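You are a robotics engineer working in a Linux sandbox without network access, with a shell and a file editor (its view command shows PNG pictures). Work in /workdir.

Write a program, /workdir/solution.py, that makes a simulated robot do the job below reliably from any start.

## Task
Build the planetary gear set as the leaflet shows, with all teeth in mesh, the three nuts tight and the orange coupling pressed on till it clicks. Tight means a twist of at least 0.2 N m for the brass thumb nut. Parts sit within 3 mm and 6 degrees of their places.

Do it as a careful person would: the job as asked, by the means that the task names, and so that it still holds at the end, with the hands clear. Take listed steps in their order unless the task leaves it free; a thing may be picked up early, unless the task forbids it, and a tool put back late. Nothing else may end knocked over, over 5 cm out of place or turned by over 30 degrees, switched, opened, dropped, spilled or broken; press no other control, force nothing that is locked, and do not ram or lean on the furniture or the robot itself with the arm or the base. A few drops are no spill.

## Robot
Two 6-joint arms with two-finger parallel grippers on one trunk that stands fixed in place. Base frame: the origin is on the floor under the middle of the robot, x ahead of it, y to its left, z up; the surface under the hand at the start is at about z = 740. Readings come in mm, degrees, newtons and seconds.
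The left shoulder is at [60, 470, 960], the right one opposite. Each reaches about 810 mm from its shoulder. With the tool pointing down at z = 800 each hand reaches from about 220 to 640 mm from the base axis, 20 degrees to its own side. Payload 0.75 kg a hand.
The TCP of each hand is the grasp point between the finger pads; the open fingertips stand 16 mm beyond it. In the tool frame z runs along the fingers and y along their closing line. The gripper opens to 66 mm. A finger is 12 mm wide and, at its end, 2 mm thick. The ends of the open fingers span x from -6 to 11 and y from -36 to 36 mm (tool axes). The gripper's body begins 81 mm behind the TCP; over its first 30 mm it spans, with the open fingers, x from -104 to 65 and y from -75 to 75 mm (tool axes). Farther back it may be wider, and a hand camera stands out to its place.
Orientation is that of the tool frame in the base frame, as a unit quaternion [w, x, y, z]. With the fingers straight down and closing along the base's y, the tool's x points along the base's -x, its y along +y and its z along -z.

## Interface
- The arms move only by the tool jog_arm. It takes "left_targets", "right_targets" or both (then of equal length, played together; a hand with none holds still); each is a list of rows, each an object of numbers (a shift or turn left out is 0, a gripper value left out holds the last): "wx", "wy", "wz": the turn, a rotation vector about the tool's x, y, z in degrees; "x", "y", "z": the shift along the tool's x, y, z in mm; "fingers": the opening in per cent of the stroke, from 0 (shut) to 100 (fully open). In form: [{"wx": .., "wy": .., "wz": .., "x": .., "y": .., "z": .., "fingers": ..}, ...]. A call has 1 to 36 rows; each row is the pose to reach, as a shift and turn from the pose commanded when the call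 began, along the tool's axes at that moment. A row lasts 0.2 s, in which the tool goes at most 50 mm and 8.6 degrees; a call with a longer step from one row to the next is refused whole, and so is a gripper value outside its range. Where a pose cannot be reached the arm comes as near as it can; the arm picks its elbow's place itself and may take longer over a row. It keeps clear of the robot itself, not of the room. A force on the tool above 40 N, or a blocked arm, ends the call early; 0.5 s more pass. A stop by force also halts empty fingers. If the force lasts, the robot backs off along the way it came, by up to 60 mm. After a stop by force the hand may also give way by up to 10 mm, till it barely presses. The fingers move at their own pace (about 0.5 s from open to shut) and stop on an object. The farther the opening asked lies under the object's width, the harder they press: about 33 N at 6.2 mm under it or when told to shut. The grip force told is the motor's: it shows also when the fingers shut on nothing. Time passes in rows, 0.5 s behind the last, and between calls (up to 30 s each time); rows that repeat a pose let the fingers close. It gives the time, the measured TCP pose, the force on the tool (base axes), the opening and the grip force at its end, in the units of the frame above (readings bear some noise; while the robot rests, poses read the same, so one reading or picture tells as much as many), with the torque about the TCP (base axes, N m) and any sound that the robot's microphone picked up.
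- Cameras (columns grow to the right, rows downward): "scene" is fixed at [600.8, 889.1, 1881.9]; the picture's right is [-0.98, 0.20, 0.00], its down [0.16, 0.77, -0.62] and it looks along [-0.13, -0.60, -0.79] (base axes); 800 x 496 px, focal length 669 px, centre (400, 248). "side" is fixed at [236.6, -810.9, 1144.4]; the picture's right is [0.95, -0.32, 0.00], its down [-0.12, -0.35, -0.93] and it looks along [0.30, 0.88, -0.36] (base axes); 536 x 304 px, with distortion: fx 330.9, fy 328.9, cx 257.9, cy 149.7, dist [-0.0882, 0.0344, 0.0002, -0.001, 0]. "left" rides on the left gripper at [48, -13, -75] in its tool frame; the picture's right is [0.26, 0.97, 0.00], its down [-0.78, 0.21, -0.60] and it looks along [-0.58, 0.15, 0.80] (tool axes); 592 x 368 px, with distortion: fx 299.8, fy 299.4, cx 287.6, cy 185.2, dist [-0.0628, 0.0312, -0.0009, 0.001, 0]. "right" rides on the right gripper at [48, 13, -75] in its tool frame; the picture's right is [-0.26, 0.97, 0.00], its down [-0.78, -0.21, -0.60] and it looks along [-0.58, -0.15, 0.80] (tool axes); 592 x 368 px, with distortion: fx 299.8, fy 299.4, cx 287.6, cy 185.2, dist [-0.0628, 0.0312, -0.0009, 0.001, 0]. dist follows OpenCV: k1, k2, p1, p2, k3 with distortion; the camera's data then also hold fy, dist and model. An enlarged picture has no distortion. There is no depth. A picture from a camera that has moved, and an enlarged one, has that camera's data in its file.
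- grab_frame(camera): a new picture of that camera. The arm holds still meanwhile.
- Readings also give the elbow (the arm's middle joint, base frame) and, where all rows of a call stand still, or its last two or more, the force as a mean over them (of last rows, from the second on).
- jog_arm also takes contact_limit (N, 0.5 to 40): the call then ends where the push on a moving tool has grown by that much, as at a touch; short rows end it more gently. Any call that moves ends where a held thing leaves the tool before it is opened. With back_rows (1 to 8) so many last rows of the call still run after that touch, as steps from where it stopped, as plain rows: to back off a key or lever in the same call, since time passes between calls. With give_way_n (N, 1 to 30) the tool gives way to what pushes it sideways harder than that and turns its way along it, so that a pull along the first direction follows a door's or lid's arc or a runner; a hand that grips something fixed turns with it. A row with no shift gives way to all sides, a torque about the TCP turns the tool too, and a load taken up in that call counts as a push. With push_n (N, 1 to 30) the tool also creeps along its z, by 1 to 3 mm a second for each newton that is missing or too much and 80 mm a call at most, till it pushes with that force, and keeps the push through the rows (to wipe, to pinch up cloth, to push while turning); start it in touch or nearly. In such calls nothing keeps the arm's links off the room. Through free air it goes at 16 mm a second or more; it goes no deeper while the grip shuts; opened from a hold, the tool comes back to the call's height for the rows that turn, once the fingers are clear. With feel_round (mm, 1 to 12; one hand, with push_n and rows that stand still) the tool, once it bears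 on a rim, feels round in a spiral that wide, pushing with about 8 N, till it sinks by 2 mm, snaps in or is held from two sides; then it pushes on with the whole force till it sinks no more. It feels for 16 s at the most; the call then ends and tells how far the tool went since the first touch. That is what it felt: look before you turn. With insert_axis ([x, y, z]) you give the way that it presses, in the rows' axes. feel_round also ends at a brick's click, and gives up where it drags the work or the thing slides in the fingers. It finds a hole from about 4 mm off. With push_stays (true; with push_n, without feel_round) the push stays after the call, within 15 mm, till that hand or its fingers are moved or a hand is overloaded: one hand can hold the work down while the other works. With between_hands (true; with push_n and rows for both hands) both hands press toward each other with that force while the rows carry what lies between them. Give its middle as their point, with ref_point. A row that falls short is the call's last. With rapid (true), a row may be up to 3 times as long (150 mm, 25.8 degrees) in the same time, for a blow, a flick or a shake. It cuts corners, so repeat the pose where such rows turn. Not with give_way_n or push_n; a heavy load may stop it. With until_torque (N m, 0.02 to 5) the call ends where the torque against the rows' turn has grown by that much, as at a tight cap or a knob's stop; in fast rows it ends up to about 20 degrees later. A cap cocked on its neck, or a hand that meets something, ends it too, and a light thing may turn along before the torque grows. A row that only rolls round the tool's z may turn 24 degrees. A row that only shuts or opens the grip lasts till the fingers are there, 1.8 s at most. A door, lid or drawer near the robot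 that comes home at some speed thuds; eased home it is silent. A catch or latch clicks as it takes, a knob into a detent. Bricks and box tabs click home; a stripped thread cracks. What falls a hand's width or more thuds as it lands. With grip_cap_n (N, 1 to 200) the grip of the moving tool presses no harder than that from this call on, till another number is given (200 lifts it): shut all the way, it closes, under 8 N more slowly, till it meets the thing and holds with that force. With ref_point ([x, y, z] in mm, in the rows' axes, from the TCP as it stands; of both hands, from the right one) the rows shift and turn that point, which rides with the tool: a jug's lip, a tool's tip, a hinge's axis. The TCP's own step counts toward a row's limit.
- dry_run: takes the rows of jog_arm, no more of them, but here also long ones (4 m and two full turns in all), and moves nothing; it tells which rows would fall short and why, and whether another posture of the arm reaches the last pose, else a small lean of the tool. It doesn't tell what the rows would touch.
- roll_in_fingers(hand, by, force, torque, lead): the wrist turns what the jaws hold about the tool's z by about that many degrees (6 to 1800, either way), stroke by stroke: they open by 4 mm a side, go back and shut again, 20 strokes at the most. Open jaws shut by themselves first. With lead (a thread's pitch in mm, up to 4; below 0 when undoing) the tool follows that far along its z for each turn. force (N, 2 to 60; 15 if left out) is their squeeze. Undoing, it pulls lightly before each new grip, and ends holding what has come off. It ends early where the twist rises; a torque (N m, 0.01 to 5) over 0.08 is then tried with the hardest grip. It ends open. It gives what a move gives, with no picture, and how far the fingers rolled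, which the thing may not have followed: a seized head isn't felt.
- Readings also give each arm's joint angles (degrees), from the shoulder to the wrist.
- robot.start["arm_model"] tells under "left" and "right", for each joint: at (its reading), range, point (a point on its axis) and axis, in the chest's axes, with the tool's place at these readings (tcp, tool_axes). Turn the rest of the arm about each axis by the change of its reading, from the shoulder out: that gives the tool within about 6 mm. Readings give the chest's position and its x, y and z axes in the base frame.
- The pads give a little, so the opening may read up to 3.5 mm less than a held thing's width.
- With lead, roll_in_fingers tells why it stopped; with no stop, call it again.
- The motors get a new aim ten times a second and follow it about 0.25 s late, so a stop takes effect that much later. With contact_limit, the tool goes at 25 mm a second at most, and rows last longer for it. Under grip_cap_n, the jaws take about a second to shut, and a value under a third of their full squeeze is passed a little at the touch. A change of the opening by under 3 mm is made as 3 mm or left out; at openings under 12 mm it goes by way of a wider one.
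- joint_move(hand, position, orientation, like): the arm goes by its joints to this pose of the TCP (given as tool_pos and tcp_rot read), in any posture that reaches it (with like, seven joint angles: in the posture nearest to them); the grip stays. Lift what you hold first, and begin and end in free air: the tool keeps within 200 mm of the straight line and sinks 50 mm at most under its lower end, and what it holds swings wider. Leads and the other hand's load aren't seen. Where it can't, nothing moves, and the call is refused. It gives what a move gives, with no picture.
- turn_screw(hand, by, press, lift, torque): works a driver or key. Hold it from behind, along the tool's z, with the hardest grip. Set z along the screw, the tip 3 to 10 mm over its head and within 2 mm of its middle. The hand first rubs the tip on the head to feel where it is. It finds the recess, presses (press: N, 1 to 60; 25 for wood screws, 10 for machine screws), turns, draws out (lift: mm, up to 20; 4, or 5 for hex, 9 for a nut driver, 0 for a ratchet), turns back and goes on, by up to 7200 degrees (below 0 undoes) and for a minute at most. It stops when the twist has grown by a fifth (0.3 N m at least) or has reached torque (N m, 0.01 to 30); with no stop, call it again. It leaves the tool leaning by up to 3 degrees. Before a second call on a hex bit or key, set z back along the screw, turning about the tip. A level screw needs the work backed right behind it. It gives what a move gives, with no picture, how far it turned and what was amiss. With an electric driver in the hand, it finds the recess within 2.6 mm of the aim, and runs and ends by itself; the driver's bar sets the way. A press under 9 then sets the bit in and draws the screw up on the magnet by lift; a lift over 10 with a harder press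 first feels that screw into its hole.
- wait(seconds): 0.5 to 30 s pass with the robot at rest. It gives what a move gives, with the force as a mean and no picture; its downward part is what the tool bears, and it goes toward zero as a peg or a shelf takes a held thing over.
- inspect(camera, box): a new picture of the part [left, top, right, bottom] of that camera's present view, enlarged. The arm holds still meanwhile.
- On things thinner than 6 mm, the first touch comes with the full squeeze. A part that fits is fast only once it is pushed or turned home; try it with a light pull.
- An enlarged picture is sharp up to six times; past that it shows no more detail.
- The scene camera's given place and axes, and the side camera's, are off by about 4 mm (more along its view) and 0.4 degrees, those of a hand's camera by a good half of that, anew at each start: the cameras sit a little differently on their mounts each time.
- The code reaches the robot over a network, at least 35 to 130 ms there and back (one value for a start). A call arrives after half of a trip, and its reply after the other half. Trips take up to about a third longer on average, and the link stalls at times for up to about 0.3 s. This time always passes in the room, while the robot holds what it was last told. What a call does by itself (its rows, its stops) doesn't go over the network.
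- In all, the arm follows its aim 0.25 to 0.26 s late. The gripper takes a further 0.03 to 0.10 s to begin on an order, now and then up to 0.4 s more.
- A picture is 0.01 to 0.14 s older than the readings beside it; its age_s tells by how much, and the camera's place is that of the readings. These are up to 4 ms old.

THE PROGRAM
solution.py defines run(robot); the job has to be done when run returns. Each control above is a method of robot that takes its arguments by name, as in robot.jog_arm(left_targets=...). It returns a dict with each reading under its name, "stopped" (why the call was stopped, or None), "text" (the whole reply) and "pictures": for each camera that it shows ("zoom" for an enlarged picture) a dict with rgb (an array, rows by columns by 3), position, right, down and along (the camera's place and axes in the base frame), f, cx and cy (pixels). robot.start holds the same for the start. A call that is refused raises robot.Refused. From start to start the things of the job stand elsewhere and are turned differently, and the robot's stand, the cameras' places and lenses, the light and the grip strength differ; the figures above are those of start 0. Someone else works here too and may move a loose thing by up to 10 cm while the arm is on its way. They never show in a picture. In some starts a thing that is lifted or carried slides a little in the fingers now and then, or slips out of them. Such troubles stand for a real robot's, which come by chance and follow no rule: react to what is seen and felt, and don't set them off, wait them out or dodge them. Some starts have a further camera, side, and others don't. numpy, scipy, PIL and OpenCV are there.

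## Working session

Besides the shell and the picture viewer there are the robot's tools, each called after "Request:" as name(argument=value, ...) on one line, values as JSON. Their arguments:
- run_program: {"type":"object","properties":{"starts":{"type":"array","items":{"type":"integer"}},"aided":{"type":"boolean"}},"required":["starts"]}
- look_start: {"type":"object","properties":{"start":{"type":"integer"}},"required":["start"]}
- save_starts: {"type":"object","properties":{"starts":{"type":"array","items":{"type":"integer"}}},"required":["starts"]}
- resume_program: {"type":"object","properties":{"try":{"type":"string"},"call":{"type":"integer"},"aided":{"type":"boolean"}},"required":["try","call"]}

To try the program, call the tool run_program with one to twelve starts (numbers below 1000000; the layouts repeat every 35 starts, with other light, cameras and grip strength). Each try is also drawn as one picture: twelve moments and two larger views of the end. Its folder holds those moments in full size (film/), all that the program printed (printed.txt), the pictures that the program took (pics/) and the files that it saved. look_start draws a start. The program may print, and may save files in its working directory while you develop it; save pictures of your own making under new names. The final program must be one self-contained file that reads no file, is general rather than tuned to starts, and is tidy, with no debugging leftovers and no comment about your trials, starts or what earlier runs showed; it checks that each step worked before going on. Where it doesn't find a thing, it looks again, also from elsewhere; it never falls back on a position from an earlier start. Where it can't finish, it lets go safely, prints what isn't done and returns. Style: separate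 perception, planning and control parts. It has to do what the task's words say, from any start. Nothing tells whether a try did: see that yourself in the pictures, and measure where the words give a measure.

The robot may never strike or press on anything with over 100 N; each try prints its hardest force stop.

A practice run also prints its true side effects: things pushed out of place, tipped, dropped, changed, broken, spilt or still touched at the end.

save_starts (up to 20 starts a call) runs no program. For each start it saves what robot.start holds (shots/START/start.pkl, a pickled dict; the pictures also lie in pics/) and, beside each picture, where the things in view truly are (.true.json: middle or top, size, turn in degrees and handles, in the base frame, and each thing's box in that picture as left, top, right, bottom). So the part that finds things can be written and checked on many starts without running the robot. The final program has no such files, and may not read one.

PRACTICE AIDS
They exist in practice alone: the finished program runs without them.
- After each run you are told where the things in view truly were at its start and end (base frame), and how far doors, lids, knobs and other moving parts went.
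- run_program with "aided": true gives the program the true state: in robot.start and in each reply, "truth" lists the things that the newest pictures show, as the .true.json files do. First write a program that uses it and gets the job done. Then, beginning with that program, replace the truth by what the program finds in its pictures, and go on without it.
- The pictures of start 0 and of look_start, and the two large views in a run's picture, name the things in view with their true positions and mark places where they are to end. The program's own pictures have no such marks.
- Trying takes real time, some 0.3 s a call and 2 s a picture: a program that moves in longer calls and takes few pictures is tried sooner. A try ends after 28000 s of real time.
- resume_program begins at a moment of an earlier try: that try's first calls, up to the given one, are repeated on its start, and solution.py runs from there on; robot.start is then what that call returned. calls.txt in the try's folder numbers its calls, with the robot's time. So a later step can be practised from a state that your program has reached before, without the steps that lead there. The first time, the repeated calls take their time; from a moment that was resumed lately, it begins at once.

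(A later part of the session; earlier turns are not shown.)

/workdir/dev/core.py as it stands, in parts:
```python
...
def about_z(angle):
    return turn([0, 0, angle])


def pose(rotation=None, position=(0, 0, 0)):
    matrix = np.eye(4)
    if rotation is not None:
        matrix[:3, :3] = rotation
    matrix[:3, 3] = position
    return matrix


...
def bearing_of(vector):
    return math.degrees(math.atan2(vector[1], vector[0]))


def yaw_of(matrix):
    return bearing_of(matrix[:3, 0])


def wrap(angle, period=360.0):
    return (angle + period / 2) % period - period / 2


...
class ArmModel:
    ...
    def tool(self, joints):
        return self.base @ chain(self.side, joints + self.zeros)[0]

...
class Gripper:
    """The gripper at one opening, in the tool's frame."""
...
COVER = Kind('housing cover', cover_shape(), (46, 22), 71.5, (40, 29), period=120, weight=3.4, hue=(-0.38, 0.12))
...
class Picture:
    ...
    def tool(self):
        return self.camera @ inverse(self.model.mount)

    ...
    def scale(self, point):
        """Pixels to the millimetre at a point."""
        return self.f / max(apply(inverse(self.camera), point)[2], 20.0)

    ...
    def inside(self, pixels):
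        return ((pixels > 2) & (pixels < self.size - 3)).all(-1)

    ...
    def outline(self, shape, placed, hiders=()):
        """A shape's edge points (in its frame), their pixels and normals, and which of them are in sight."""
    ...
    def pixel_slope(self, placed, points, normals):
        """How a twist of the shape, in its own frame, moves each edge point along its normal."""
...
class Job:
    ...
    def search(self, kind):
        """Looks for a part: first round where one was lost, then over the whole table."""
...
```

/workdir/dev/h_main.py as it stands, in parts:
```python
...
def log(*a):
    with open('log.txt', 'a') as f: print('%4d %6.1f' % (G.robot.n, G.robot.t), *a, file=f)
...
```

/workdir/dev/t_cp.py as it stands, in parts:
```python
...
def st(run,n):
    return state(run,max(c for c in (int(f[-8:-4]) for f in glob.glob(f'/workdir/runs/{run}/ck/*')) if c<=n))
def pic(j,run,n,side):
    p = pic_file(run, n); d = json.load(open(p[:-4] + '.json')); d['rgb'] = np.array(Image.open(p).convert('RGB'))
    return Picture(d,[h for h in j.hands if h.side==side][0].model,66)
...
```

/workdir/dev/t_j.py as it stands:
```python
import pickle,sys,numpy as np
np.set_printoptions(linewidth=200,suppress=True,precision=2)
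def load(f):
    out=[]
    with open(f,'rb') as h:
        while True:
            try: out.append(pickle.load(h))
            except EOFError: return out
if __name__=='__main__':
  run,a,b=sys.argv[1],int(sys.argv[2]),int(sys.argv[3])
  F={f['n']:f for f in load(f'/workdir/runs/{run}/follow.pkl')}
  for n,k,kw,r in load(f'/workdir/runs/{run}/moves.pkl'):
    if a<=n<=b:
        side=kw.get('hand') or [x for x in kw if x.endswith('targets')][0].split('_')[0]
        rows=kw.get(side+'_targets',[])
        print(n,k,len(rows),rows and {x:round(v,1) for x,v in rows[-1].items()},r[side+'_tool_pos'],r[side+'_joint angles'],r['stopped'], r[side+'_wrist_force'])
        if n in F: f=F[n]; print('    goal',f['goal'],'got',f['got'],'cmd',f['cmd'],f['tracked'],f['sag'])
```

```bash
cd /workdir/dev; cat > t_ear.py <<'EOF'
from t_cp import *
import sys
for run,nh,nk in (('055_start130',720,729),('055_start131',779,789)):
    j=st(run,nh); side=j.builder.side
    cov=[t for t in j.bench.things if t.kind is COVER][0]
    p=pic(j,run,nh,side)
    j2=st(run,nk); h=j2.builder
    if h.held is None:
        j2=st(run,nk+6); h=j2.builder
    q=pic(j2,run,nk,side); q.gripper=Gripper(45.6)
    heading=bearing_of(-p.tool[:3,0])
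    print(run,side,'heading',round(heading),'delta',round(wrap(heading-yaw_of(cov.pose)-60,120)), h.held and h.held.kind.name)
    hold=h.hold if h.held else None
    for d in range(-60,61,10):
        out=[]
        for P,base in ((p,cov.pose),(q,q.tool@hold if hold is not None else None)):
            if base is None: continue
            hd=bearing_of(-P.tool[:3,0])
            pl=base@pose(about_z(hd-60-d-yaw_of(base)))
            pts,px,nm,seen=P.outline(COVER.shape,pl)
            seen&=P.inside(px)
            sl=P.pixel_slope(pl,pts[seen],nm[seen])/P.scale(pl[:3,3])
            out.append((int((np.abs(sl[:,5])>0.3).sum()),round(float((sl[:,5]**2).sum()),1)))
        print(d,out)
EOF
OMP_NUM_THREADS=1 python t_ear.py; cd ..; cat > /tmp/st4.py <<'EOF'
import glob,re,collections,numpy as np
for f in sorted(glob.glob('runs/05[2-5]*/log.txt')):
    L=open(f).read().split('\n')
    for i,l in enumerate(L):
        if 'MOUNT' in l and 'housing cover' in l:
            lo=next((x for x in L[i:i+4] if 'loose' in x),None)
            if not lo: continue
            w=0
            for x in L[i+1:]:
                if re.search(r' (MOUNT|CARRY|DRAG|SEARCH|RELAY) ',x): break
                w+='! work' in x
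            print(f[5:-8],l.split()[0],lo.split('loose')[1],'works',w)
EOF
python /tmp/st4.py
```

```text
055_start130 right heading 45 delta -51 None
-60 [(6, 3.6)]
-50 [(3, 3.3)]
-40 [(18, 14.4)]
-30 [(24, 19.4)]
-20 [(24, 20.3)]
-10 [(24, 21.7)]
0 [(25, 23.5)]
10 [(29, 28.5)]
20 [(29, 27.6)]
30 [(27, 23.4)]
40 [(25, 20.3)]
50 [(16, 12.9)]
60 [(6, 3.6)]
055_start131 right heading -17 delta 57 None
-60 [(5, 3.4)]
-50 [(2, 2.4)]
-40 [(18, 14.6)]
-30 [(24, 19.7)]
-20 [(24, 20.7)]
-10 [(24, 22.1)]
0 [(25, 24.0)]
10 [(22, 21.4)]
20 [(25, 21.5)]
30 [(27, 23.9)]
40 [(24, 19.9)]
50 [(13, 10.1)]
60 [(6, 3.7)]
052_start101 679  0.82 [-0.8  0.5 -0.8  0.1 -0.   0. ] works 1
052_start103 546  0.74 [ 0.4  0.  -0.7  0.1  0.1 -0.2] works 0
052_start105 675  0.80 [-0.2 -0.4 -0.6  0.1  0.1  0.2] works 0
052_start106 524  0.80 [ 0.1 -0.1 -0.6  0.   0.1 -0. ] works 0
052_start107 557  0.78 [ 0.1  0.4 -0.8  0.1  0.1  0.2] works 1
052_start109 594  0.81 [ 0.5  0.1 -0.6  0.1  0.   0. ] works 0
052_start111 672  0.82 [ 0.9  0.2 -0.3  0.1  0.  -0.1] works 1
052_start112 572  0.80 [-0.3  0.1 -0.3  0.1 -0.  -0.1] works 4
052_start123 668  0.78 [-0.6  0.8 -0.3  0.1  0.1  2. ] works 0
052_start124 574  0.82 [-0.8  0.2 -0.2  0.1 -0.   0.2] works 1
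052_start134 635  0.80 [-1.2 -0.2 -0.7  0.1  0.  -0.1] works 2
053_start113 702  0.76 [-0.   0.4 -0.4  0.1  0.  -0.4] works 1
053_start114 506  0.79 [ 0.8 -0.2 -1.2  0.   0.   0.2] works 0
053_start115 708  0.77 [ 0.4  0.9 -0.7  0.1  0.  -3.1] works 1
053_start116 583  0.76 [-0.6  2.2 -1.2  0.1  0.1 -0. ] works 0
053_start117 544  0.81 [ 0.5  0.8 -0.3  0.   0.1  0.2] works 1
053_start118 627  0.69 [-0.1 -0.1 -0.5  0.1  0.1  0.1] works 4
053_start118 667  0.77 [-1.2  0.6 -0.7  0.1 -0.   0.9] works 1
053_start119 522  0.83 [-0.5  0.5 -0.3  0.1  0.1  0. ] works 1
053_start120 656  0.80 [-0.8 -0.9 -0.6  0.   0.   0.3] works 0
053_start120 670  0.78 [ 0.1 -0.4 -0.1  0.   0.   0. ] works 1
053_start122 578  0.83 [0.1 0.2 0.1 0.  0.  0.1] works 0
053_start141 578  0.79 [-0.1  0.4 -0.4  0.1  0.1  2.5] works 0
053_start145 705  0.82 [-0.2  0.8 -0.3 -0.   0.1 -0.1] works 1
055_start126 588  0.79 [-0.9 -0.3 -0.2  0.   0.   0.5] works 1
055_start127 649  0.84 [ 0.8  0.  -0.7  0.1 -0.1  0.1] works 1
055_start128 625  0.83 [-0.7  0.5 -0.6  0.1 -0.1  0.4] works 2
055_start130 718  0.81 [-0.8 -0.3  0.1 -0.   0.1  3.7] works 4
055_start130 758  0.83 [ 0.3  0.4 -0.3  0.   0.1 -6. ] works 4
055_start131 777  0.76 [-0.9  0.5  1.1 -0.   0.  -5.9] works 4
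055_start132 676  0.71 [ 0.4  0.7 -1.1  0.1  0.  -2.4] works 1
055_start133 702  0.83 [-0.7 -0.5  0.8 -0.1  0.  -7. ] works 0
055_start135 684  0.68 [-0.5  0.2 -0.8  0.1  0.   0. ] works 0
055_start136 577  0.80 [-0.3  0.2 -0.8  0.1  0.  -0. ] works 0
055_start139 630  0.84 [ 0.9  1.2 -0.6  0.  -0.1  0. ] works 1
055_start140 581  0.79 [-0.3 -1.1 -0.1  0.1  0.1 -0.1] works 0
```

```bash
cd /workdir; python /tmp/st3.py | cut -c1-220 | head -40; W=150 dev/lg 055_start138 462 520
```

```text
ring gear 76 Counter({(0, ''): 53, (1, ''): 10, (2, ''): 4, (0, 'caught on @2'): 3, (1, 'caught on @2'): 3, (1, 'does not s@2'): 1, (4, 'caught on @1'): 1, (4, ''): 1})
 held n of clean [24, 26, 26, 27, 27, 27, 28, 28, 28, 28, 29, 29, 30, 30, 31, 31, 32, 32, 33, 34, 35, 35, 35, 36, 36, 37, 38, 38, 40, 42, 42, 43, 43, 43, 46, 46, 47, 48, 48, 49, 57, 61, 63, 64, 64, 67, 68, 71, 72, 72, 75
   047_start71 443 lean 18 n 34 48 [0.5, 0.6, 50.1] -0.0 [-0.5, -1.6, 43.7] w 1 [2, 1] 
   047_start79 456 lean 12 n 84 92 [0.8, 0.2, 48.2] -0.0 [-1.3, -2.0, 47.1] w 1 [1, 0] caught on @2 does not s@3 
   047_start97 568 lean 30 n 66 67 [0.3, 0.7, 48.8] -0.2 [-2.5, 0.6, 47.7] w 1 [0, 3] 
   049_start76 545 lean 24 n 75 76 [-0.2, -0.5, 52.3] 0.2 [-2.2, -1.9, 47.5] w 1 [1, 2] 
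   049_start80 445 lean 24 n 67 84 [0.3, -0.8, 50.2] 0.0 [-2.0, 0.1, 46.9] w 1 [0, 1] 
   050_start100 544 lean 24 n 32 45 [0.3, 0.2, 52.0] -0.2 [-0.6, 1.4, 47.6] w 1 [1, 1] 
   050_start89 487 lean 24 n 61 99 [1.2, 0.1, 51.1] 0.0 [1.3, 2.8, 46.8] w 1 [2, 2] does not s@2 
   050_start90 408 lean 18 n 77 87 [1.0, 0.0, 50.1] -0.0 [1.7, -3.0, 47.5] w 2 [0, 2, 4] 
   050_start91 899 lean 0 n 71 101 [0.3, 0.6, 55.2] 0.2 [-1.2, 1.1, 47.1] w 1 [0, 1] caught on @2 
   050_start93 540 lean 30 n 36 44 [-0.9, -0.1, 52.0] -0.3 [0.5, -4.0, 47.6] w 2 [2, 1, 0] 
   050_start99 623 lean 0 n 65 94 [-0.3, 0.4, 48.9] 0.0 [-2.2, 0.6, 47.4] w 1 [1, 0] 
   052_start101 555 lean 30 n 49 35 [-0.1, 0.4, 51.5] -0.1 [-0.0, -1.0, 46.1] w 1 [0, 1] 
   052_start103 431 lean 18 n 31 42 [0.5, -0.8, 51.4] -0.2 [1.0, -1.2, 45.6] w 1 [1, 1] 
   052_start106 412 lean 24 n 30 42 [0.3, 0.0, 52.9] -0.1 [2.5, -4.9, 47.0] w 1 [1, 2] 
   053_start120 486 lean 18 n 70 74 [0.6, 0.8, 49.8] 0.1 [-1.8, 0.8, 46.0] w 1 [0, 1] caught on @2 
   053_start122 491 lean 6 n 26 71 [0.1, 0.2, 53.2] 0.2 [1.9, -0.1, 45.2] w 2 [6, 6, 2] 
   055_start130 618 lean 0 n 36 103 [1.1, 0.1, 49.4] -0.0 [-0.5, 0.6, 43.3] w 1 [2, 0] 
   055_start135 524 lean 24 n 34 44 [0.5, -0.8, 49.1] -0.3 [-2.7, 0.7, 47.0] w 2 [1, 2, 1] 
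   055_start138 464 lean 18 n 32 44 [0.6, -0.6, 49.4] 0.2 [1.5, -3.3, 46.5] w 4 [1, 4, 5, 5, 5] caught on @1 slipped ou@3 
   055_start140 451 lean 24 n 36 41 [0.3, 0.3, 52.5] 0.2 [0.6, -3.7, 47.8] w 4 [1, 0, 5, 4, 3] 
housing cover 83 Counter({(0, ''): 56, (4, 'caught on @1'): 11, (1, ''): 11, (2, ''): 2, (4, ''): 2, (0, 'caught on @2'): 1})
 held n of clean [133, 133, 133, 135, 135, 136, 136, 136, 136, 136, 137, 137, 137, 137, 138, 138, 139, 140, 140, 140, 140, 140, 141, 144, 144, 144, 145, 145, 146, 146, 147, 152, 152, 154, 155, 155, 156, 157, 157, 157, 15
   046_start61 843 lean 0 n 134 0 [0.2, -1.1, 40.0] -0.1 [1.7, 0.4, 28.1] w 4 [1, 2, 0, 0, 1] caught on @1 
   046_start61 883 lean 0 n 136 0 [-0.8, -0.4, 41.7] -0.1 [-0.0, -0.1, 29.3] w 4 [0, 0, 3, 0, 0] caught on @1 
   046_start61 919 lean 0 n 136 0 [-0.1, -0.2, 42.2] 0.1 [2.1, 0.1, 29.2] w 4 [1, 1, 1, 1, 0] caught on @1 
   046_start61 957 lean 0 n 136 0 [-0.8, -0.4, 39.6] -0.0 [0.3, -0.3, 28.9] w 4 [0, 0, 2, 1, 1] caught on @1 
   047_start71 582 lean 0 n 159 0 [0.4, 0.8, 45.0] 0.3 [0.7, -2.4, 29.0] w 1 [1, 3] 
   047_start72 587 lean 0 n 153 0 [0.7, 0.6, 43.8] 0.1 [-0.1, -1.2, 28.4] w 1 [0, 2] 
   047_start79 660 lean 0 n 139 0 [0.1, -0.5, 44.5] -0.2 [-2.1, -1.6, 28.6] w 4 [0, 1, 1, 1, 0] caught on @1 
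   049_start129 567 lean 18 n 160 0 [-0.6, -0.3, 47.6] -0.3 [-0.4, -0.3, 28.0] w 1 [1, 3] 
   049_start80 558 lean 12 n 140 0 [0.5, -0.9, 42.2] 0.0 [1.3, -2.2, 28.2] w 2 [1, 5, 5] 
   050_start121 669 lean 0 n 138 0 [1.1, -0.1, 42.0] 0.2 [1.1, 0.4, 29.0] w 4 [1, 1, 0, 1, 1] caught on @1 
   050_start121 711 lean 0 n 137 0 [0.9, -0.2, 41.0] 0.0 [-0.1, -0.5, 28.2] w 1 [2, 4] 
   050_start89 855 lean 12 n 137 0 [-0.4, 0.8, 43.2] -0.3 [-1.4, -0.5, 28.8] w 4 [0, 1, 2, 0, 1] caught on @1 
   050_start89 898 lean 0 n 159 0 [-0.5, 0.1, 42.9] 0.2 [-0.4, -0.7, 28.8] w 4 [1, 0, 1, 0, 1] caught on @1 
   050_start89 938 lean 0 n 150 0 [0.2, -0.0, 46.2] 0.2 [-0.2, 0.0, 28.5] w 4 [0, 1, 2, 0, 0] caught on @1 
   050_start89 976 lean 0 n 138 0 [-0.2, -1.0, 41.3] 0.1 [1.0, -0.8, 28.1] w 1 [1, 1] 
   050_start95 644 lean 0 n 135 0 [0.0, 0.1, 41.6] -0.0 [0.2, -0.6, 29.4] w 2 [2, 8, 5] 
 462 644.3 seated 0.84 n81 [0.3 -0. 0.6 0.3 0.3 0.4]
 463 644.3 seated 0.84 n79 [0.2 -0.6 0.6 0.3 -0. -0.6]
 464 644.3 seated 0.86 n81 [-0.3 -0.3 0.9 -0. -0.4 0.2]
 464 644.3 MESH True [0.5, 0.9, 1.4] carrier 0.66 62.9
 464 644.3 MOUNT left ring gear (324 7) cost 4.9 head -53 lean 18 -> (453 195)
 466 649.4 loose 0.87 [-1.7 3.2 -0.8 0. -0. 1.7]
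 469 653.1 gripped w 12.5 F 33.2 err [0.4 -0.1 -0.6]
 470 654.9 ~off l [-2.3 4.9 -10.7] [0.0, 1.06, 0.11, 0.37, 0.44, -0.17] sag [0.0, 0.6, 0.3, 0.1, 0.1, 0.1] True
 471 654.9 held 0.89 n32 [0.7 0. -0.9 -0.9 -1.4 -0.2]
 473 659.9 held 0.82 n32 [-0. 0.2 -0.1 0. -0.1 -0.1]
 475 661.7 held 0.84 n32 [-0. 0.1 0. 0.1 -0. -0.]
 476 661.7 align [-0.6 2.6 53.6 -0. -0.4 -0.7] asm 0.77 n48 [-0.5 -0. -0.3] carrier 0.61 62.4
 478 662.8 align [-0.4 1.2 51.6 -0. -0.2 -0.6] asm 0.79 n48 [-0.2 -0.1 -0.1] carrier 0.60 62.1
 480 663.7 align [1.1 -1.4 51.4 -0.4 -0.3 0.2] asm 0.78 n45 [-0.2 -0. -0.] carrier 0.59 62.2
 482 664.7 align [0.7 -1.1 50.3 -0.2 -0.1 0.2] asm 0.80 n45 [-0.4 -0. -0.2] carrier 0.58 62.2
 484 665.6 align [0.6 -0.6 49.4 -0.1 -0.2 0.2] asm 0.82 n44 [-0.6 -0.1 -0.3] carrier 0.59 62.2
 485 667.2 sink 40.0 [1.5 -3.3 46.5 -0.9 -0.4 0.3] F [-3.4 1.7 7.]
 486 667.2 held 0.83 n32 [-0.1 0.4 0.5 0.6 0.6 -0.1]
 487 671.3 ! work 1.5 4 [-0.9 0.7 42.6 0.3 0.6 0.7] F [6.9 -3.9 3.6]
 488 672.2 sink 40.0 [-0.8 0.2 42.3 0.1 0.4 0.4] F [-0.3 1.6 5.8]
 489 672.2 held 0.76 n31 [0.2 -0.4 0.5 -3.9 0.3 -0.1]
 490 676.2 ! work 3.0 6 [-0.9 1.6 41.2 0.6 0.8 0.6] F [6.5 -3.3 4.5]
 491 677.2 sink 40.0 [-0.8 1.4 41. 0.1 0.4 0.6] F [8.3 -3.3 -1.8]
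 492 677.2 held 0.71 n31 [0.2 -1.2 -0.2 -4.9 -0.4 0.3]
 493 681.2 ! work 1.5 9 [-0.4 1.3 41.3 0.4 0.7 1.] F [4.5 0. 9.3]
 494 682.1 sink 40.0 [-0.4 1.1 41.1 0.3 0.7 1.] F [-0.6 1.8 7.4]
 495 682.1 held 0.66 n30 [-0. -1. -0.1 -5.1 -0.1 0.1]
 496 686.1 ! work 3.0 9 [-0.6 1.8 40.9 0.5 0.5 1.] F [-3.3 1.9 6.8]
 497 687.1 sink 40.0 [-0.6 1.6 40.9 0.4 0.5 1.] F [-6.4 4.2 2.]
 498 687.1 held 0.77 n30 [-0.1 -0.8 0.5 -4.6 -0. 0.]
 498 687.1 !! MISHAP the ring gear caught on its way in
 500 690.5 !! STOP stopped in row 5 (left hand): the held thing left the tool; the commanded pose is now the measured one
 500 690.5 ~off l [136.2 -225. 123.1] [-24.38, 15.05, -55.31, -2.69, 36.66, 18.91] sag [0.0, 0.5, 0.4, 0.3, 0.1, 0.4] False
 500 690.5 !! MISHAP the ring gear slipped out of the fingers
 500 690.5 CHECK housing
 503 694.7 REFIND housing
 505 697.5 housing fit 0.50 n674 (453 196) -91
 507 701.0 housing fit 0.49 n655 (453 196) 150
 507 701.0 housing fit 0.48 n661 (453 197) 151
 509 705.8 housing fit 0.48 n855 (453 196) 150
 511 709.9 housing fit 0.50 n661 (451 196) -90
 513 713.6 housing fit 0.46 n752 (454 195) -90
 514 718.2 END real 1089 cpu 72
```

```bash
cd /workdir; grep -n "MISHAP" runs/055_start126/log.txt runs/055_start139/log.txt; for n in $(grep "does not come down" runs/055_start126/log.txt | awk '{print $1}'); do W=170 dev/lg 055_start126 $((n-14)) $((n+8)) | grep -v identify; echo; done
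```

```text
runs/055_start126/log.txt:96: 152  228.2 !! MISHAP the planet pin is not where it was
runs/055_start126/log.txt:164: 265  374.7 !! MISHAP the bronze bush is not where it was
runs/055_start126/log.txt:229: 375  542.8 !! MISHAP the sun gear shaft slipped out of the fingers
runs/055_start126/log.txt:243: 392  579.6 !! MISHAP the thumb nut does not come down on the table
runs/055_start126/log.txt:248: 398  596.1 !! MISHAP the thumb nut does not come down on the table
runs/055_start126/log.txt:261: 418  639.2 !! MISHAP the ring gear does not come down on the table
runs/055_start126/log.txt:268: 428  666.0 !! MISHAP the housing cover is not where it was
runs/055_start126/log.txt:332: 529  835.0 !! MISHAP the carrier top slipped out of the fingers
runs/055_start139/log.txt:409: 761 1214.3 !! MISHAP the fingers slid off the nut
 379 546.2 scanned left (270 302) missing 0
 379 546.2 BLOCKED carry right ring gear (471 -119) cost 13.6 head 3 lean 18 -> (250 10) ['thumb nut'] True
 379 546.2 CARRY right thumb nut (270 51) cost 0.3 head 68 lean 0 -> (350 -10)
 382 563.8 loose 0.80 [-1. 0.2 0.7 0. -0. -0.]
 385 567.6 gripped w 24.5 F 29.4 err [0.1 1.4 -0.4]
 387 569.4 held 0.96 n76 [-0.3 -0.5 0.4 -0.3 0.3 0.]
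 389 572.3 held 0.96 n76 [-0. 0. -0. 0.1 0. -0.]
 390 573.7 sink 6.0 [0.2 2.8 19.2 0.6 -0. 0.1] F [-5.6 -7.9 18.4]
 391 576.7 sink -3.0 [1.7 9.5 15. 2.2 -0.3 0.1] F [-1.4 -1.1 17.6]
 392 579.6 sink -6.0 [1.9 10.1 14.9 2.5 -0.5 0.] F [1.8 1.1 23.5]
 392 579.6 !! MISHAP the thumb nut does not come down on the table
 395 584.4 held 0.92 n75 [-1. -3.9 4. -21.8 5.1 0.8]
 396 589.7 sink 6.0 [1.5 6.2 19.8 1.4 -0.5 -0.] F [4.2 5.4 2.9]
 397 592.7 sink -3.0 [3.4 9.8 19.4 2.6 -0.9 -0.4] F [-9.2 -11.9 24.4]
 398 596.1 sink -6.0 [3.5 9.9 19.4 2.5 -0.9 -0.6] F [-10.1 -13.2 25.9]
 398 596.1 !! MISHAP the thumb nut does not come down on the table

 385 567.6 gripped w 24.5 F 29.4 err [0.1 1.4 -0.4]
 387 569.4 held 0.96 n76 [-0.3 -0.5 0.4 -0.3 0.3 0.]
 389 572.3 held 0.96 n76 [-0. 0. -0. 0.1 0. -0.]
 390 573.7 sink 6.0 [0.2 2.8 19.2 0.6 -0. 0.1] F [-5.6 -7.9 18.4]
 391 576.7 sink -3.0 [1.7 9.5 15. 2.2 -0.3 0.1] F [-1.4 -1.1 17.6]
 392 579.6 sink -6.0 [1.9 10.1 14.9 2.5 -0.5 0.] F [1.8 1.1 23.5]
 392 579.6 !! MISHAP the thumb nut does not come down on the table
 395 584.4 held 0.92 n75 [-1. -3.9 4. -21.8 5.1 0.8]
 396 589.7 sink 6.0 [1.5 6.2 19.8 1.4 -0.5 -0.] F [4.2 5.4 2.9]
 397 592.7 sink -3.0 [3.4 9.8 19.4 2.6 -0.9 -0.4] F [-9.2 -11.9 24.4]
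 398 596.1 sink -6.0 [3.5 9.9 19.4 2.5 -0.9 -0.6] F [-10.1 -13.2 25.9]
 398 596.1 !! MISHAP the thumb nut does not come down on the table
 401 600.7 held 0.94 n75 [-0.1 -0.1 0.1 -0.1 0. 0.]
 402 602.2 sink 6.0 [-0.5 -1.1 5.9 -0.4 0.2 0.1] F [-7. -7. 3.8]
 403 603.7 sink -3.0 [1.1 1.8 2.4 0.4 -0.2 -0.3] F [-5.3 -6.8 11.]
 406 607.8 CARRY right ring gear (471 -119) cost 10.6 head 3 lean 18 -> (250 10)

 406 607.8 CARRY right ring gear (471 -119) cost 10.6 head 3 lean 18 -> (250 10)
 408 619.3 loose 0.92 [-0.2 1. -0.4 0.1 0. -0.1]
 411 623.2 gripped w 12.4 F 29.7 err [-0.1 0.3 -1.5]
 412 625.0 ~off r [-5.7 -5.3 -12.7] [0.06, 1.18, 0.42, -0.22, 0.48, 0.12] sag [-0.1, 0.9, -0.1, 0.1, 0.5, -0.3] True
 413 625.0 held 0.88 n30 [-0.8 0.1 -0.9 -0.5 0.9 0.5]
 415 631.2 held 0.91 n30 [-0.3 0.1 0. -0.1 0.4 0.2]
 416 632.9 sink 6.0 [6.5 -1.6 19. -0.5 -1.4 0.3] F [-5.4 -11.6 12.3]
 417 635.8 sink -3.0 [10.8 -3.4 19.2 -1.1 -2.7 0.5] F [-5. -8.1 21.4]
 418 639.2 sink -6.0 [11. -3.5 19. -1.3 -2.6 0.5] F [-7.3 -13.3 23.7]
 418 639.2 !! MISHAP the ring gear does not come down on the table
 421 647.4 held 0.75 n31 [0. 0.5 0.7 1.9 1.3 -0.1]
 422 649.0 sink 6.0 [-0.9 -2.2 6.3 -0.4 0.3 -0.1] F [2.6 0.4 -1.]
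 423 650.8 sink -3.0 [-1.4 -1.6 -1.2 -0.2 0.1 -0.3] F [-2.4 -2.9 4.9]
 426 654.9 BLOCKED carry right ring gear (352 -301) cost 19.2 head 38 lean 0 -> (290 -50) ['housing cover'] True
 426 654.9 CARRY right housing cover (311 -129) cost 3.3 head 54 lean 0 -> (430 -140)
```

```bash
cd /workdir; W=170 dev/lg 055_start126 362 382 ; ls runs/055_start126/film; ls runs/055_start126/pics | awk -F_ '$1>=376 && $1<=422' | tr '\n' ' '; grep -n "^ *39[0-3]\|^ *41[6-8]" runs/055_start126/calls.txt | cut -c1-250
```

```text
 366 518.9 asm 0.70 n237 [0. 0.2 0.] carrier 0.57 -178.5
 367 518.9 seated 0.71 n81 [-0.3 -0. 0.5 0.4 0.1 0.3]
 367 518.9 BLOCKED carry right ring gear (471 -119) cost 16.6 head 3 lean 18 -> (250 10) ['sun gear shaft', 'thumb nut'] True
 367 518.9 CARRY left sun gear shaft (275 -11) cost 0.7 head -66 lean 0 -> (290 270)
 369 531.9 loose 0.72 [-0.9 0.3 -0. 0. 0. 0.]
 372 536.1 gripped w 13.5 F 29.7 err [-0.2 0.1 0.5]
 374 537.9 held 0.72 n109 [-0.3 0.3 0.4 -0. -0. -11.5]
 375 542.8 ~off l [4.6 -5.7 8.3] [-0.31, -1.25, -0.44, 0.21, -0.24, -0.08] sag [0.0, -0.9, -0.1, -0.1, 0.0, 0.1] True
 375 542.8 !! MISHAP the sun gear shaft slipped out of the fingers
 375 542.8 SEARCH sun gear shaft
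 378 546.2 identify (316 246) a1631 r43 sun gear shaft [-0.04, 0.12] | sun gear shaft 0.71 n132 thumb nut 0.67 n76 planet gear 0.52 n88 1.0s
 379 546.2 identify (332 226) a467 r21 thumb nut [0.09, -0.63] | thumb nut 0.69 n76 planet gear 0.24 n86 planet pin 0.21 n82 0.5s
 379 546.2 scanned left (270 302) missing 0
 379 546.2 BLOCKED carry right ring gear (471 -119) cost 13.6 head 3 lean 18 -> (250 10) ['thumb nut'] True
 379 546.2 CARRY right thumb nut (270 51) cost 0.3 head 68 lean 0 -> (350 -10)
 382 563.8 loose 0.80 [-1. 0.2 0.7 0. -0. -0.]
00_0s.png
01_54s.png
02_95s.png
03_169s.png
04_235s.png
05_361s.png
06_504s.png
07_747s.png
08_880s.png
09_1083s.png
10_1270s.png
11_1535s.png
383_zoom.json 383_zoom.png 384_zoom.json 384_zoom.png 386_zoom.json 386_zoom.png 391_zoom.json 391_zoom.png 395_zoom.json 395_zoom.png 396_zoom.json 396_zoom.png 398_zoom.json 398_zoom.png 400_zoom.json 400_zoom.png 408_zoom.json 408_zoom.png 409_zoom.json 409_zoom.png 412_zoom.json 412_zoom.png 417_zoom.json 417_zoom.png 420_zoom.json 420_zoom.png 421_zoom.json 421_zoom.png 422_zoom.json 422_zoom.png 390:390 573.7 s jog_arm
391:391 576.7 s jog_arm
392:392 579.6 s jog_arm
393:393 581.0 s jog_arm
416:416 632.9 s jog_arm
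417:417 635.8 s jog_arm
418:418 639.2 s jog_arm
```

```bash
cd /workdir; python - <<'EOF'
import cv2, numpy as np
a=cv2.imread('runs/055_start126/film/06_504s.png'); b=cv2.imread('runs/055_start126/film/07_747s.png')
print(a.shape)
cv2.imwrite('v/t.png',np.hstack([a,b]))
EOF
cd dev; python t_j.py 055_start126 388 404 2>&1 | tail -20; tail -30 ../runs/055_start126/printed.txt | cut -c1-200
```

```text
(400, 640, 3)
393 jog_arm 4 {'x': -15.2, 'y': 2.8, 'z': -56.7, 'wx': -0.7, 'wy': -4.4, 'wz': -0.1} [355.1, -3.2, 791.2] [57.6, 50.5, 0.0, 61.9, 0.4, 66.0, 11.0] None [2.2, 5.4, -6.8]
    goal [57.55 50.48 61.72  0.26 66.12 10.92] got [57.56 50.42 62.    0.43 65.92 10.97] cmd [57.65 48.17 61.05  0.44 66.32 10.91] True [-0.05  0.06 -0.03 -0.01  0.08  0.01]
394 jog_arm 11 {'x': 11.0, 'y': -41.0, 'z': 24.2, 'wx': 0.6, 'wy': 4.4, 'wz': -10.3} [379.9, -30.5, 787.4] [53.8, 50.8, 0.0, 62.0, 0.3, 68.1, -3.1] None [-1.1, 1.3, 2.8]
    goal [53.78 50.89 61.92  0.41 68.06 -3.21] got [53.81 50.76 62.09  0.42 67.97 -3.17] cmd [53.7  50.36 61.95  0.33 67.69 -3.32] True [-0.05  0.03  0.02 -0.01  0.06  0.01]
396 jog_arm 23 {'x': -3.4, 'y': -0.6, 'z': 8.6, 'wx': -1.9, 'wy': -23.9, 'wz': 1.0} [382.4, -27.0, 776.9] [52.6, 40.1, 0.0, 89.4, 7.7, 28.0, -9.3] None [4.2, 5.4, 2.9]
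    goal [52.52 41.38 89.6   7.83 27.96 -9.56] got [52.63 40.08 89.35  7.77 27.96 -9.36] cmd [52.44 39.34 89.57  8.   27.61 -9.67] True [-0.05  0.03  0.02 -0.01  0.06  0.01]
397 jog_arm 12 {'x': 14.8, 'y': -0.7, 'z': 20.5, 'wx': -0.1, 'wy': 1.6, 'wz': 0.1} [385.0, -24.3, 776.4] [52.6, 40.3, 0.0, 89.4, 8.3, 26.5, -9.6] None [-9.2, -11.9, 24.4]
    goal [52.53 42.52 89.51  8.1  26.92 -9.86] got [52.57 40.32 89.41  8.25 26.46 -9.53] cmd [52.44 42.13 89.47  8.28 26.57 -9.97] True [-0.05  0.03  0.02 -0.01  0.06  0.01]
398 jog_arm 14 {'x': 1.7, 'y': -0.3, 'z': 2.4, 'wx': 0.1, 'wy': 0.4, 'wz': -0.3} [385.1, -24.2, 776.4] [52.6, 40.3, 0.0, 89.4, 8.0, 26.6, -9.2] None [-10.1, -13.2, 25.9]
    goal [52.53 42.91 89.46  8.19 26.58 -9.97] got [52.63 40.35 89.32  7.87 26.54 -9.01] cmd [ 52.44  42.52  89.25   8.04  26.81 -10.08] True [-0.05  0.03  0.02 -0.01  0.06  0.01]
399 jog_arm 4 {'x': -35.7, 'y': 1.6, 'z': -47.7, 'wx': 0.3, 'wy': -4.6, 'wz': 0.5} [383.8, -26.8, 788.1] [52.6, 38.8, 0.0, 89.3, 7.4, 29.0, -8.8] None [1.4, 1.7, -7.2]
    goal [52.62 38.55 89.27  7.41 28.38 -8.5 ] got [52.55 38.76 89.39  7.41 28.84 -8.75] cmd [52.54 36.53 88.79  7.25 28.61 -8.41] True [-0.05  0.03  0.02 -0.01  0.06  0.01]
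400 jog_arm 11 {'x': -3.0, 'y': -27.6, 'z': 29.5, 'wx': -0.4, 'wy': 4.1, 'wz': -0.2} [418.7, -22.7, 781.3] [49.6, 44.3, 0.0, 79.4, 8.3, 35.6, -12.1] None [-1.2, -1.4, 2.4]
    goal [ 49.58  44.26  79.18   8.21  35.74 -12.1 ] got [ 49.59  44.26  79.39   8.3   35.63 -12.01] cmd [ 49.51  43.84  79.14   8.39  35.4  -12.21] True [-0.05  0.02  0.09  0.02  0.02  0.04]
402 jog_arm 4 {'x': 1.4, 'y': -1.4, 'z': 15.6, 'wx': 0.1, 'wy': -0.8, 'wz': -0.1} [418.8, -22.9, 763.1] [49.6, 46.5, 0.0, 79.0, 8.5, 34.2, -12.6] None [-7.0, -7.0, 3.8]
    goal [ 49.58  46.43  79.22   8.73  33.45 -12.69] got [ 49.57  46.44  79.09   8.68  34.05 -12.7 ] cmd [ 49.5   46.    78.46   8.87  33.15 -12.83] True [-0.05  0.02  0.09  0.02  0.02  0.04]
403 jog_arm 5 {'x': 6.4, 'y': 0.7, 'z': 9.5, 'wx': -0.1, 'wy': 0.4, 'wz': -0.0} [421.0, -20.7, 759.6] [49.6, 47.0, 0.0, 79.0, 8.8, 32.6, -12.7] None [-5.3, -6.8, 11.0]
    goal [ 49.59  47.51  79.12   8.95  32.49 -12.96] got [ 49.61  46.99  79.06   8.65  32.56 -12.44] cmd [ 49.59  47.08  78.75   9.1   32.19 -13.1 ] True [-0.05  0.02  0.09  0.02  0.02  0.04]
404 jog_arm 2 {'x': -3.4, 'y': -0.4, 'z': -4.0, 'wx': 0.2, 'wy': -0.5, 'wz': 0.4} [421.4, -20.1, 759.6] [49.5, 47.1, 0.0, 79.0, 9.4, 32.5, -13.2] None [-1.4, 0.4, 3.3]
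    goal [ 49.61  46.99  79.06   8.65  32.56 -12.44] got [ 49.49  47.07  78.96   9.36  32.49 -13.15] cmd [ 49.59  46.58  78.75   8.85  32.19 -12.45] True [-0.05 -0.   -0.01 -0.03  0.18 -0.1 ]
Trying again: the planet pin is not where it was.
Trying again: the bronze bush is not where it was.
Trying again: the sun gear shaft slipped out of the fingers.
Trying again: the thumb nut does not come down on the table.
Trying again: the thumb nut does not come down on the table.
Trying again: the ring gear does not come down on the table.
Trying again: the housing cover is not where it was.
Trying again: the carrier top slipped out of the fingers.
The gear set is built.
```

View /workdir/v/t.png

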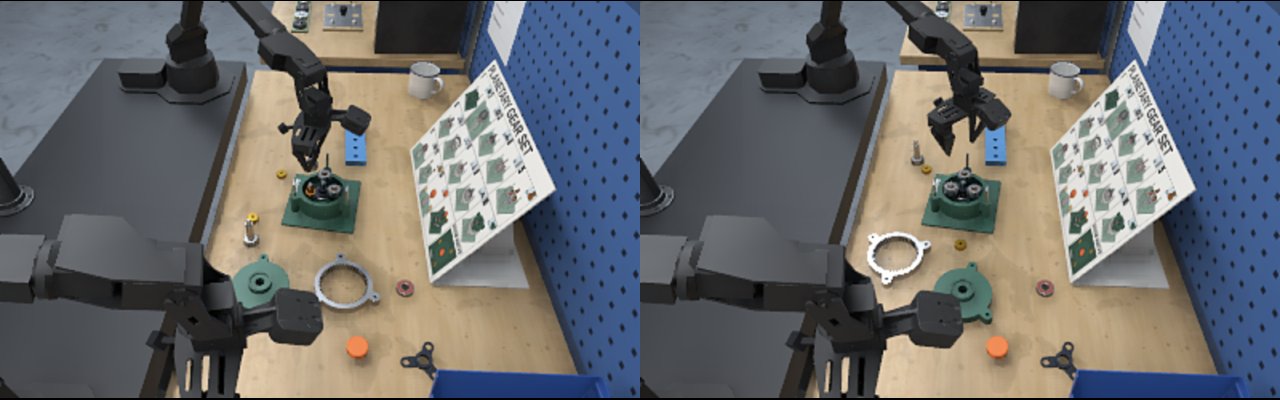

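```bash
cd /workdir; W=170 dev/lg 055_start139 735 790 | cut -c1-170; W=170 dev/lg 055_start126 428 436
```

```text
 737 1145.7 seated 0.91 n80 [0.3 -0.3 4.2 -0.1 -0.1 -0.]
 742 1155.3 seated 0.93 n80 [0.4 -0.3 3.4 0.3 -0.4 0.]
 747 1164.8 seated 0.87 n80 [0.3 -0.1 2.5 0.3 -0.2 -0.]
 752 1174.1 seated 0.89 n80 [0.3 -0.1 1.7 0.2 -0. 0.]
 753 1183.9 roll 150 Tz 0.06 w 24.4 False
 754 1191.3 roll 145 Tz 0.02 w 24.4 False
 757 1194.7 seated 0.91 n80 [0.4 -0.2 1. 0.3 -0.2 -0.]
 759 1204.5 roll 150 Tz 0.13 w 24.6 False
 761 1214.3 !! STOP stopped in row 1 (left hand): the held thing left the tool; the commanded pose is now the measured one
 761 1214.3 !! MISHAP the fingers slid off the nut
 764 1219.6 CHECK housing
 766 1222.8 MOUNT left thumb nut (455 87) cost 0.6 head -44 lean 0 -> (455 88)
 768 1226.8 seated 0.84 n80 [0.1 0.1 0.5 0.5 -0.5 -0.]
 768 1226.8 loose 0.84 [-0.3 -0. -0.7 0.2 -0.2 -0.]
 771 1231.0 gripped w 24.4 F 33.7 err [-0.4 1. -0.8]
 772 1231.0 held 0.97 n76 [-0.4 -0.1 0.7 -0.3 0.5 -0.]
 776 1235.3 seated 0.89 n80 [0.4 -0.1 0.5 0.3 -0.4 -0.]
 779 1239.3 roll 150 Tz -0.14 w 24.4 True
 780 1240.3 roll 2 Tz 0.24 w 24.4 False
 781 1241.4 roll 2 Tz 0.33 w 24.4 False
 782 1242.4 roll 2 Tz 0.36 w 24.4 False
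 783 1243.4 roll 2 Tz 0.31 w 24.4 False
 784 1244.4 roll 2 Tz 0.28 w 24.4 False
 785 1245.4 roll 2 Tz 0.28 w 24.4 False
 786 1246.4 roll 2 Tz 0.2 w 24.4 False
 428 666.0 loose 0.09 [2.2 -2.7 0.2 -0. -0. -1.]
 428 666.0 !! MISHAP the housing cover is not where it was
 428 666.0 SEARCH housing cover
 431 669.1 identify (324 -66) a9780 r133 housing cover [-0.43, 0.12] | housing cover 0.85 n186 2.5s
 431 669.1 scanned right (294 -176) missing 0
 431 669.1 BLOCKED carry right ring gear (352 -301) cost 19.2 head 38 lean 0 -> (290 -50) ['housing cover'] True
 431 669.1 CARRY right housing cover (328 -48) cost 3.3 head 58 lean 0 -> (430 -140)
 433 681.0 loose 0.85 [-0.3 0.3 0. 0. -0. 0.]
```

```bash
cd /workdir; sed -e "s/housing cover/ring gear/; s/05\[2-5\]/05[0-5]/" /tmp/st4.py > /tmp/st5.py; python /tmp/st5.py | awk '{print}' | cut -c1-90; sed -n 1,60p src/g_find.py
```

```text
050_start100 544  0.86 [-0.5 -0.6 -0.2 -0.  -0.  -0. ] works 1
050_start121 589  0.77 [-0.6 -0.3  0.5  0.  -0.   0.3] works 0
050_start87 513  0.92 [ 0.2  0.1  0.6  0.1 -0.  -0.1] works 0
050_start88 554  0.87 [-1.   0.   0.4  0.   0.  -0.8] works 0
050_start89 487  0.88 [-0.1 -0.9  0.5  0.   0.   0. ] works 4
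050_start89 543  0.89 [-0.1  0.1  0.  -0.   0.  -0. ] works 2
050_start90 408  0.88 [ 1.2  0.8 -0.1  0.  -0.1  0.8] works 4
050_start91 899  0.85 [-0.   0.6  0.  -0.  -0.   1.6] works 6
050_start92 452  0.86 [ 0.7 -0.1  0.4 -0.   0.  -0.1] works 0
050_start93 540  0.81 [-0.5  1.  -0.2  0.   0.  -0.1] works 3
050_start95 551  0.93 [-0.7  0.4 -0.3  0.   0.1 -0.1] works 0
050_start98 694  0.91 [-0.9 -0.5 -0.1  0.   0.  -0.1] works 0
050_start99 623  0.80 [-1.5 -0.6  0.  -0.  -0.1 -0.3] works 1
052_start101 555  0.88 [-0.2  0.4 -0.1 -0.  -0.   0. ] works 1
052_start103 431  0.80 [ 1.6  3.8 -0.1  0.  -0.   1.9] works 1
052_start105 505  0.88 [-0.1 -0.5 -0.   0.   0.  -0.2] works 0
052_start105 533  0.69 [-0.5 -0.  -0.3  0.1  0.2 -0.1] works 4
052_start106 412  0.87 [-0.9 -0.1  0.1 -0.   0.  -0.1] works 1
052_start107 442  0.86 [-0.3 -0.2 -0.3  0.1 -0.  -0.3] works 0
052_start109 490  0.88 [ 0.   0.2 -0.5 -0.  -0.1  1. ] works 0
052_start111 553  0.89 [ 1.  -0.6  0.  -0.  -0.1 -0.1] works 0
052_start112 462  0.91 [-0.5  0.4 -0.1  0.   0.   0. ] works 0
052_start123 560  0.86 [-0.2  0.3  0.3  0.   0.  -0.6] works 0
052_start124 465  0.90 [-0.5  0.8  0.3 -0.   0.  -0.2] works 0
052_start134 509  0.85 [-1.3  1.8  0.  -0.1  0.  -0.3] works 3
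053_start113 525  0.79 [-0.6  1.   0.3 -0.   0.   0.1] works 0
053_start114 395  0.85 [-0.2  1.6  0.7 -0.  -0.   2.7] works 0
053_start115 554  0.78 [ 0.5  0.2 -1.  -0.1 -0.5  0. ] works 5
053_start115 607  0.85 [ 0.1  0.2 -0.1  0.3 -0.2  0. ] works 0
053_start116 452  0.85 [-0.7  1.7 -0.4  0.   0.   0.1] works 0
053_start117 429  0.90 [ 1.9  1.   0.1 -0.  -0.   0.7] works 0
053_start118 478  0.78 [-3.9  0.5  0.6 -0.   0.1 -4.4] works 0
053_start119 413  0.90 [0.1 0.9 0.1 0.  0.  0.4] works 0
053_start120 486  0.89 [ 0.5 -0.2  0.1  0.  -0.   0.2] works 5
053_start120 546  0.93 [-0.7 -0.3  0.9 -0.   0.  -0. ] works 0
053_start122 491  0.90 [ 0.2 -0.6  0.8  0.1 -0.1  0.1] works 2
053_start141 462  0.85 [-1.6 -2.   0.5 -0.  -0.   0.4] works 0
053_start145 615  0.87 [-1.5  0.  -0.6  0.1  0.1  0.1] works 0
055_start126 466  0.84 [ 1.9  0.8  0.1  0.  -0.   0.1] works 0
055_start127 475  0.88 [ 0.9  0.2  0.1 -0.   0.   0.3] works 0
055_start127 517  0.82 [-0.1 -0.1 -0.8 -0.1  0.  -0. ] works 2
055_start128 516  0.88 [ 0.2 -0.   0.   0.  -0.   0.2] works 0
055_start130 618  0.92 [-0.6 -0.3 -0.1 -0.   0.1  0. ] works 1
055_start131 693  0.71 [ 0.   0.6  1.3  0.  -0.1  0.3] works 0
055_start132 555  0.77 [ 0.3  1.3 -0.1  0.  -0.  -0.5] works 1
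055_start133 619  0.88 [-0.4 -1.1  0.6 -0.   0.   0.3] works 0
055_start135 524  0.79 [ 0.1  0.4 -0.1 -0.   0.   0. ] works 3
055_start136 467  0.87 [-0.4  0.5 -0.   0.   0.  -0.5] works 0
055_start138 464  0.87 [-1.7  3.2 -0.8  0.  -0.   1.7] works 4
055_start139 518  0.85 [ 1.7 -0.9 -0.1 -0.  -0.   0.7] works 1
055_start140 451  0.88 [-0.1 -0.8  0.   0.   0.  -0.2] works 4


FAR_REACHES = (7, 5, 4, 3, 2, 1.5, 1, 0.5, 0.3)


def in_work_area(points):
    reach = np.min([np.linalg.norm((points - shoulder)[..., :2], axis=-1) for shoulder in SHOULDERS.values()], axis=0)
    return (points[..., 0] > 170) & (reach < 790) & (np.abs(points[..., 1]) < 680)


def patches_in(picture, mask):
    """The connected patches of a mask, with their places and sizes on the table; largest first."""
    count, labels, stats, _ = cv2.connectedComponentsWithStats(mask.astype(np.uint8))
    found = []
    for label, (left, top, width, height, area) in enumerate(stats[1:count], 1):
        spot = picture.on_level((left + width / 2, top + height / 2), TABLE + 10)
        scale = picture.scale(spot)
        if area >= 12 and in_work_area(spot):
            found.append(Patch(area / scale ** 2, spot, math.hypot(width, height) / scale / 2, labels == label, True))
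    return sorted(found, key=lambda patch: -patch.area)


def strange_patches(picture, known):
    """The patches on the table, of a part's size, that none of the known things accounts for."""
    blocks = [thing for thing in known if thing.kind is PARTS_BLOCK]
    on_block = np.zeros(picture.odd.shape, np.uint8)
    for block in blocks:
        cv2.fillConvexPoly(on_block, picture.hull_of(block.crown), 1)
    on_block = (on_block > 0) & (depth_in(picture.hue[..., 0] > -0.33) > 1.5)
    explained = picture.covered([thing for thing in known if thing not in blocks], 5.0)
    explained |= picture.covered(blocks, 5.0) & ~on_block
    mask = opened(closed(picture.odd & ~explained & ~picture.floor & (picture.view_depth > 0), 2), 1)
    width = 36 * picture.scale(picture.on_level(picture.size * [0.5, 0.3], TABLE))
    bulk = mask & (depth_in(depth_in(mask) < width) < 1.5 * width)
    found = []
    for patch in patches_in(picture, bulk) + patches_in(picture, mask & ~bulk):
        rim = (depth_in(~patch.mask) < 4.3) & ~patch.mask
        whole = picture.view_depth[rim].min() > 0
        free = (~picture.odd | explained | picture.floor)[rim].mean()
        least = 1200 if not whole else 110 if explained[rim].mean() > 0.15 else 35
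        if patch.area > least and patch.radius < 160 and free > 0.45:
            found.append(patch._replace(radius=patch.radius + (0 if whole else 40), whole=whole))
    return sorted(found, key=lambda patch: -patch.area)


def green_patches(picture):
    green = (picture.hue[..., 0] < -0.28) & (picture.hue[..., 1] < 0.36) & ~picture.fingers
    return [patch for patch in patches_in(picture, opened(green, 1)) if patch.area > 2500]


def fit_housing(picture, shape, guess, reach, turns=range(0, 360, 5)):
    """The housing, with what is mounted, in a picture whose camera's place may be off by centimetres and degrees."""
    def settle(start):
        return picture.refine(shape, start, looseness((20, 20, 20, 5, 5, 10)), reaches=FAR_REACHES)

    starts = picture.slide(shape, [guess @ pose(about_z(angle)) for angle in turns], reach, keep=5, grain=2.5)
    fit = max(map(settle, starts or [guess]), key=merit_of)
    look_alikes = (0, 120, 240) if len(turns) > 20 else (0,)
    return max((settle(fit.pose @ pose(about_z(angle))) for angle in look_alikes), key=merit_of)
```

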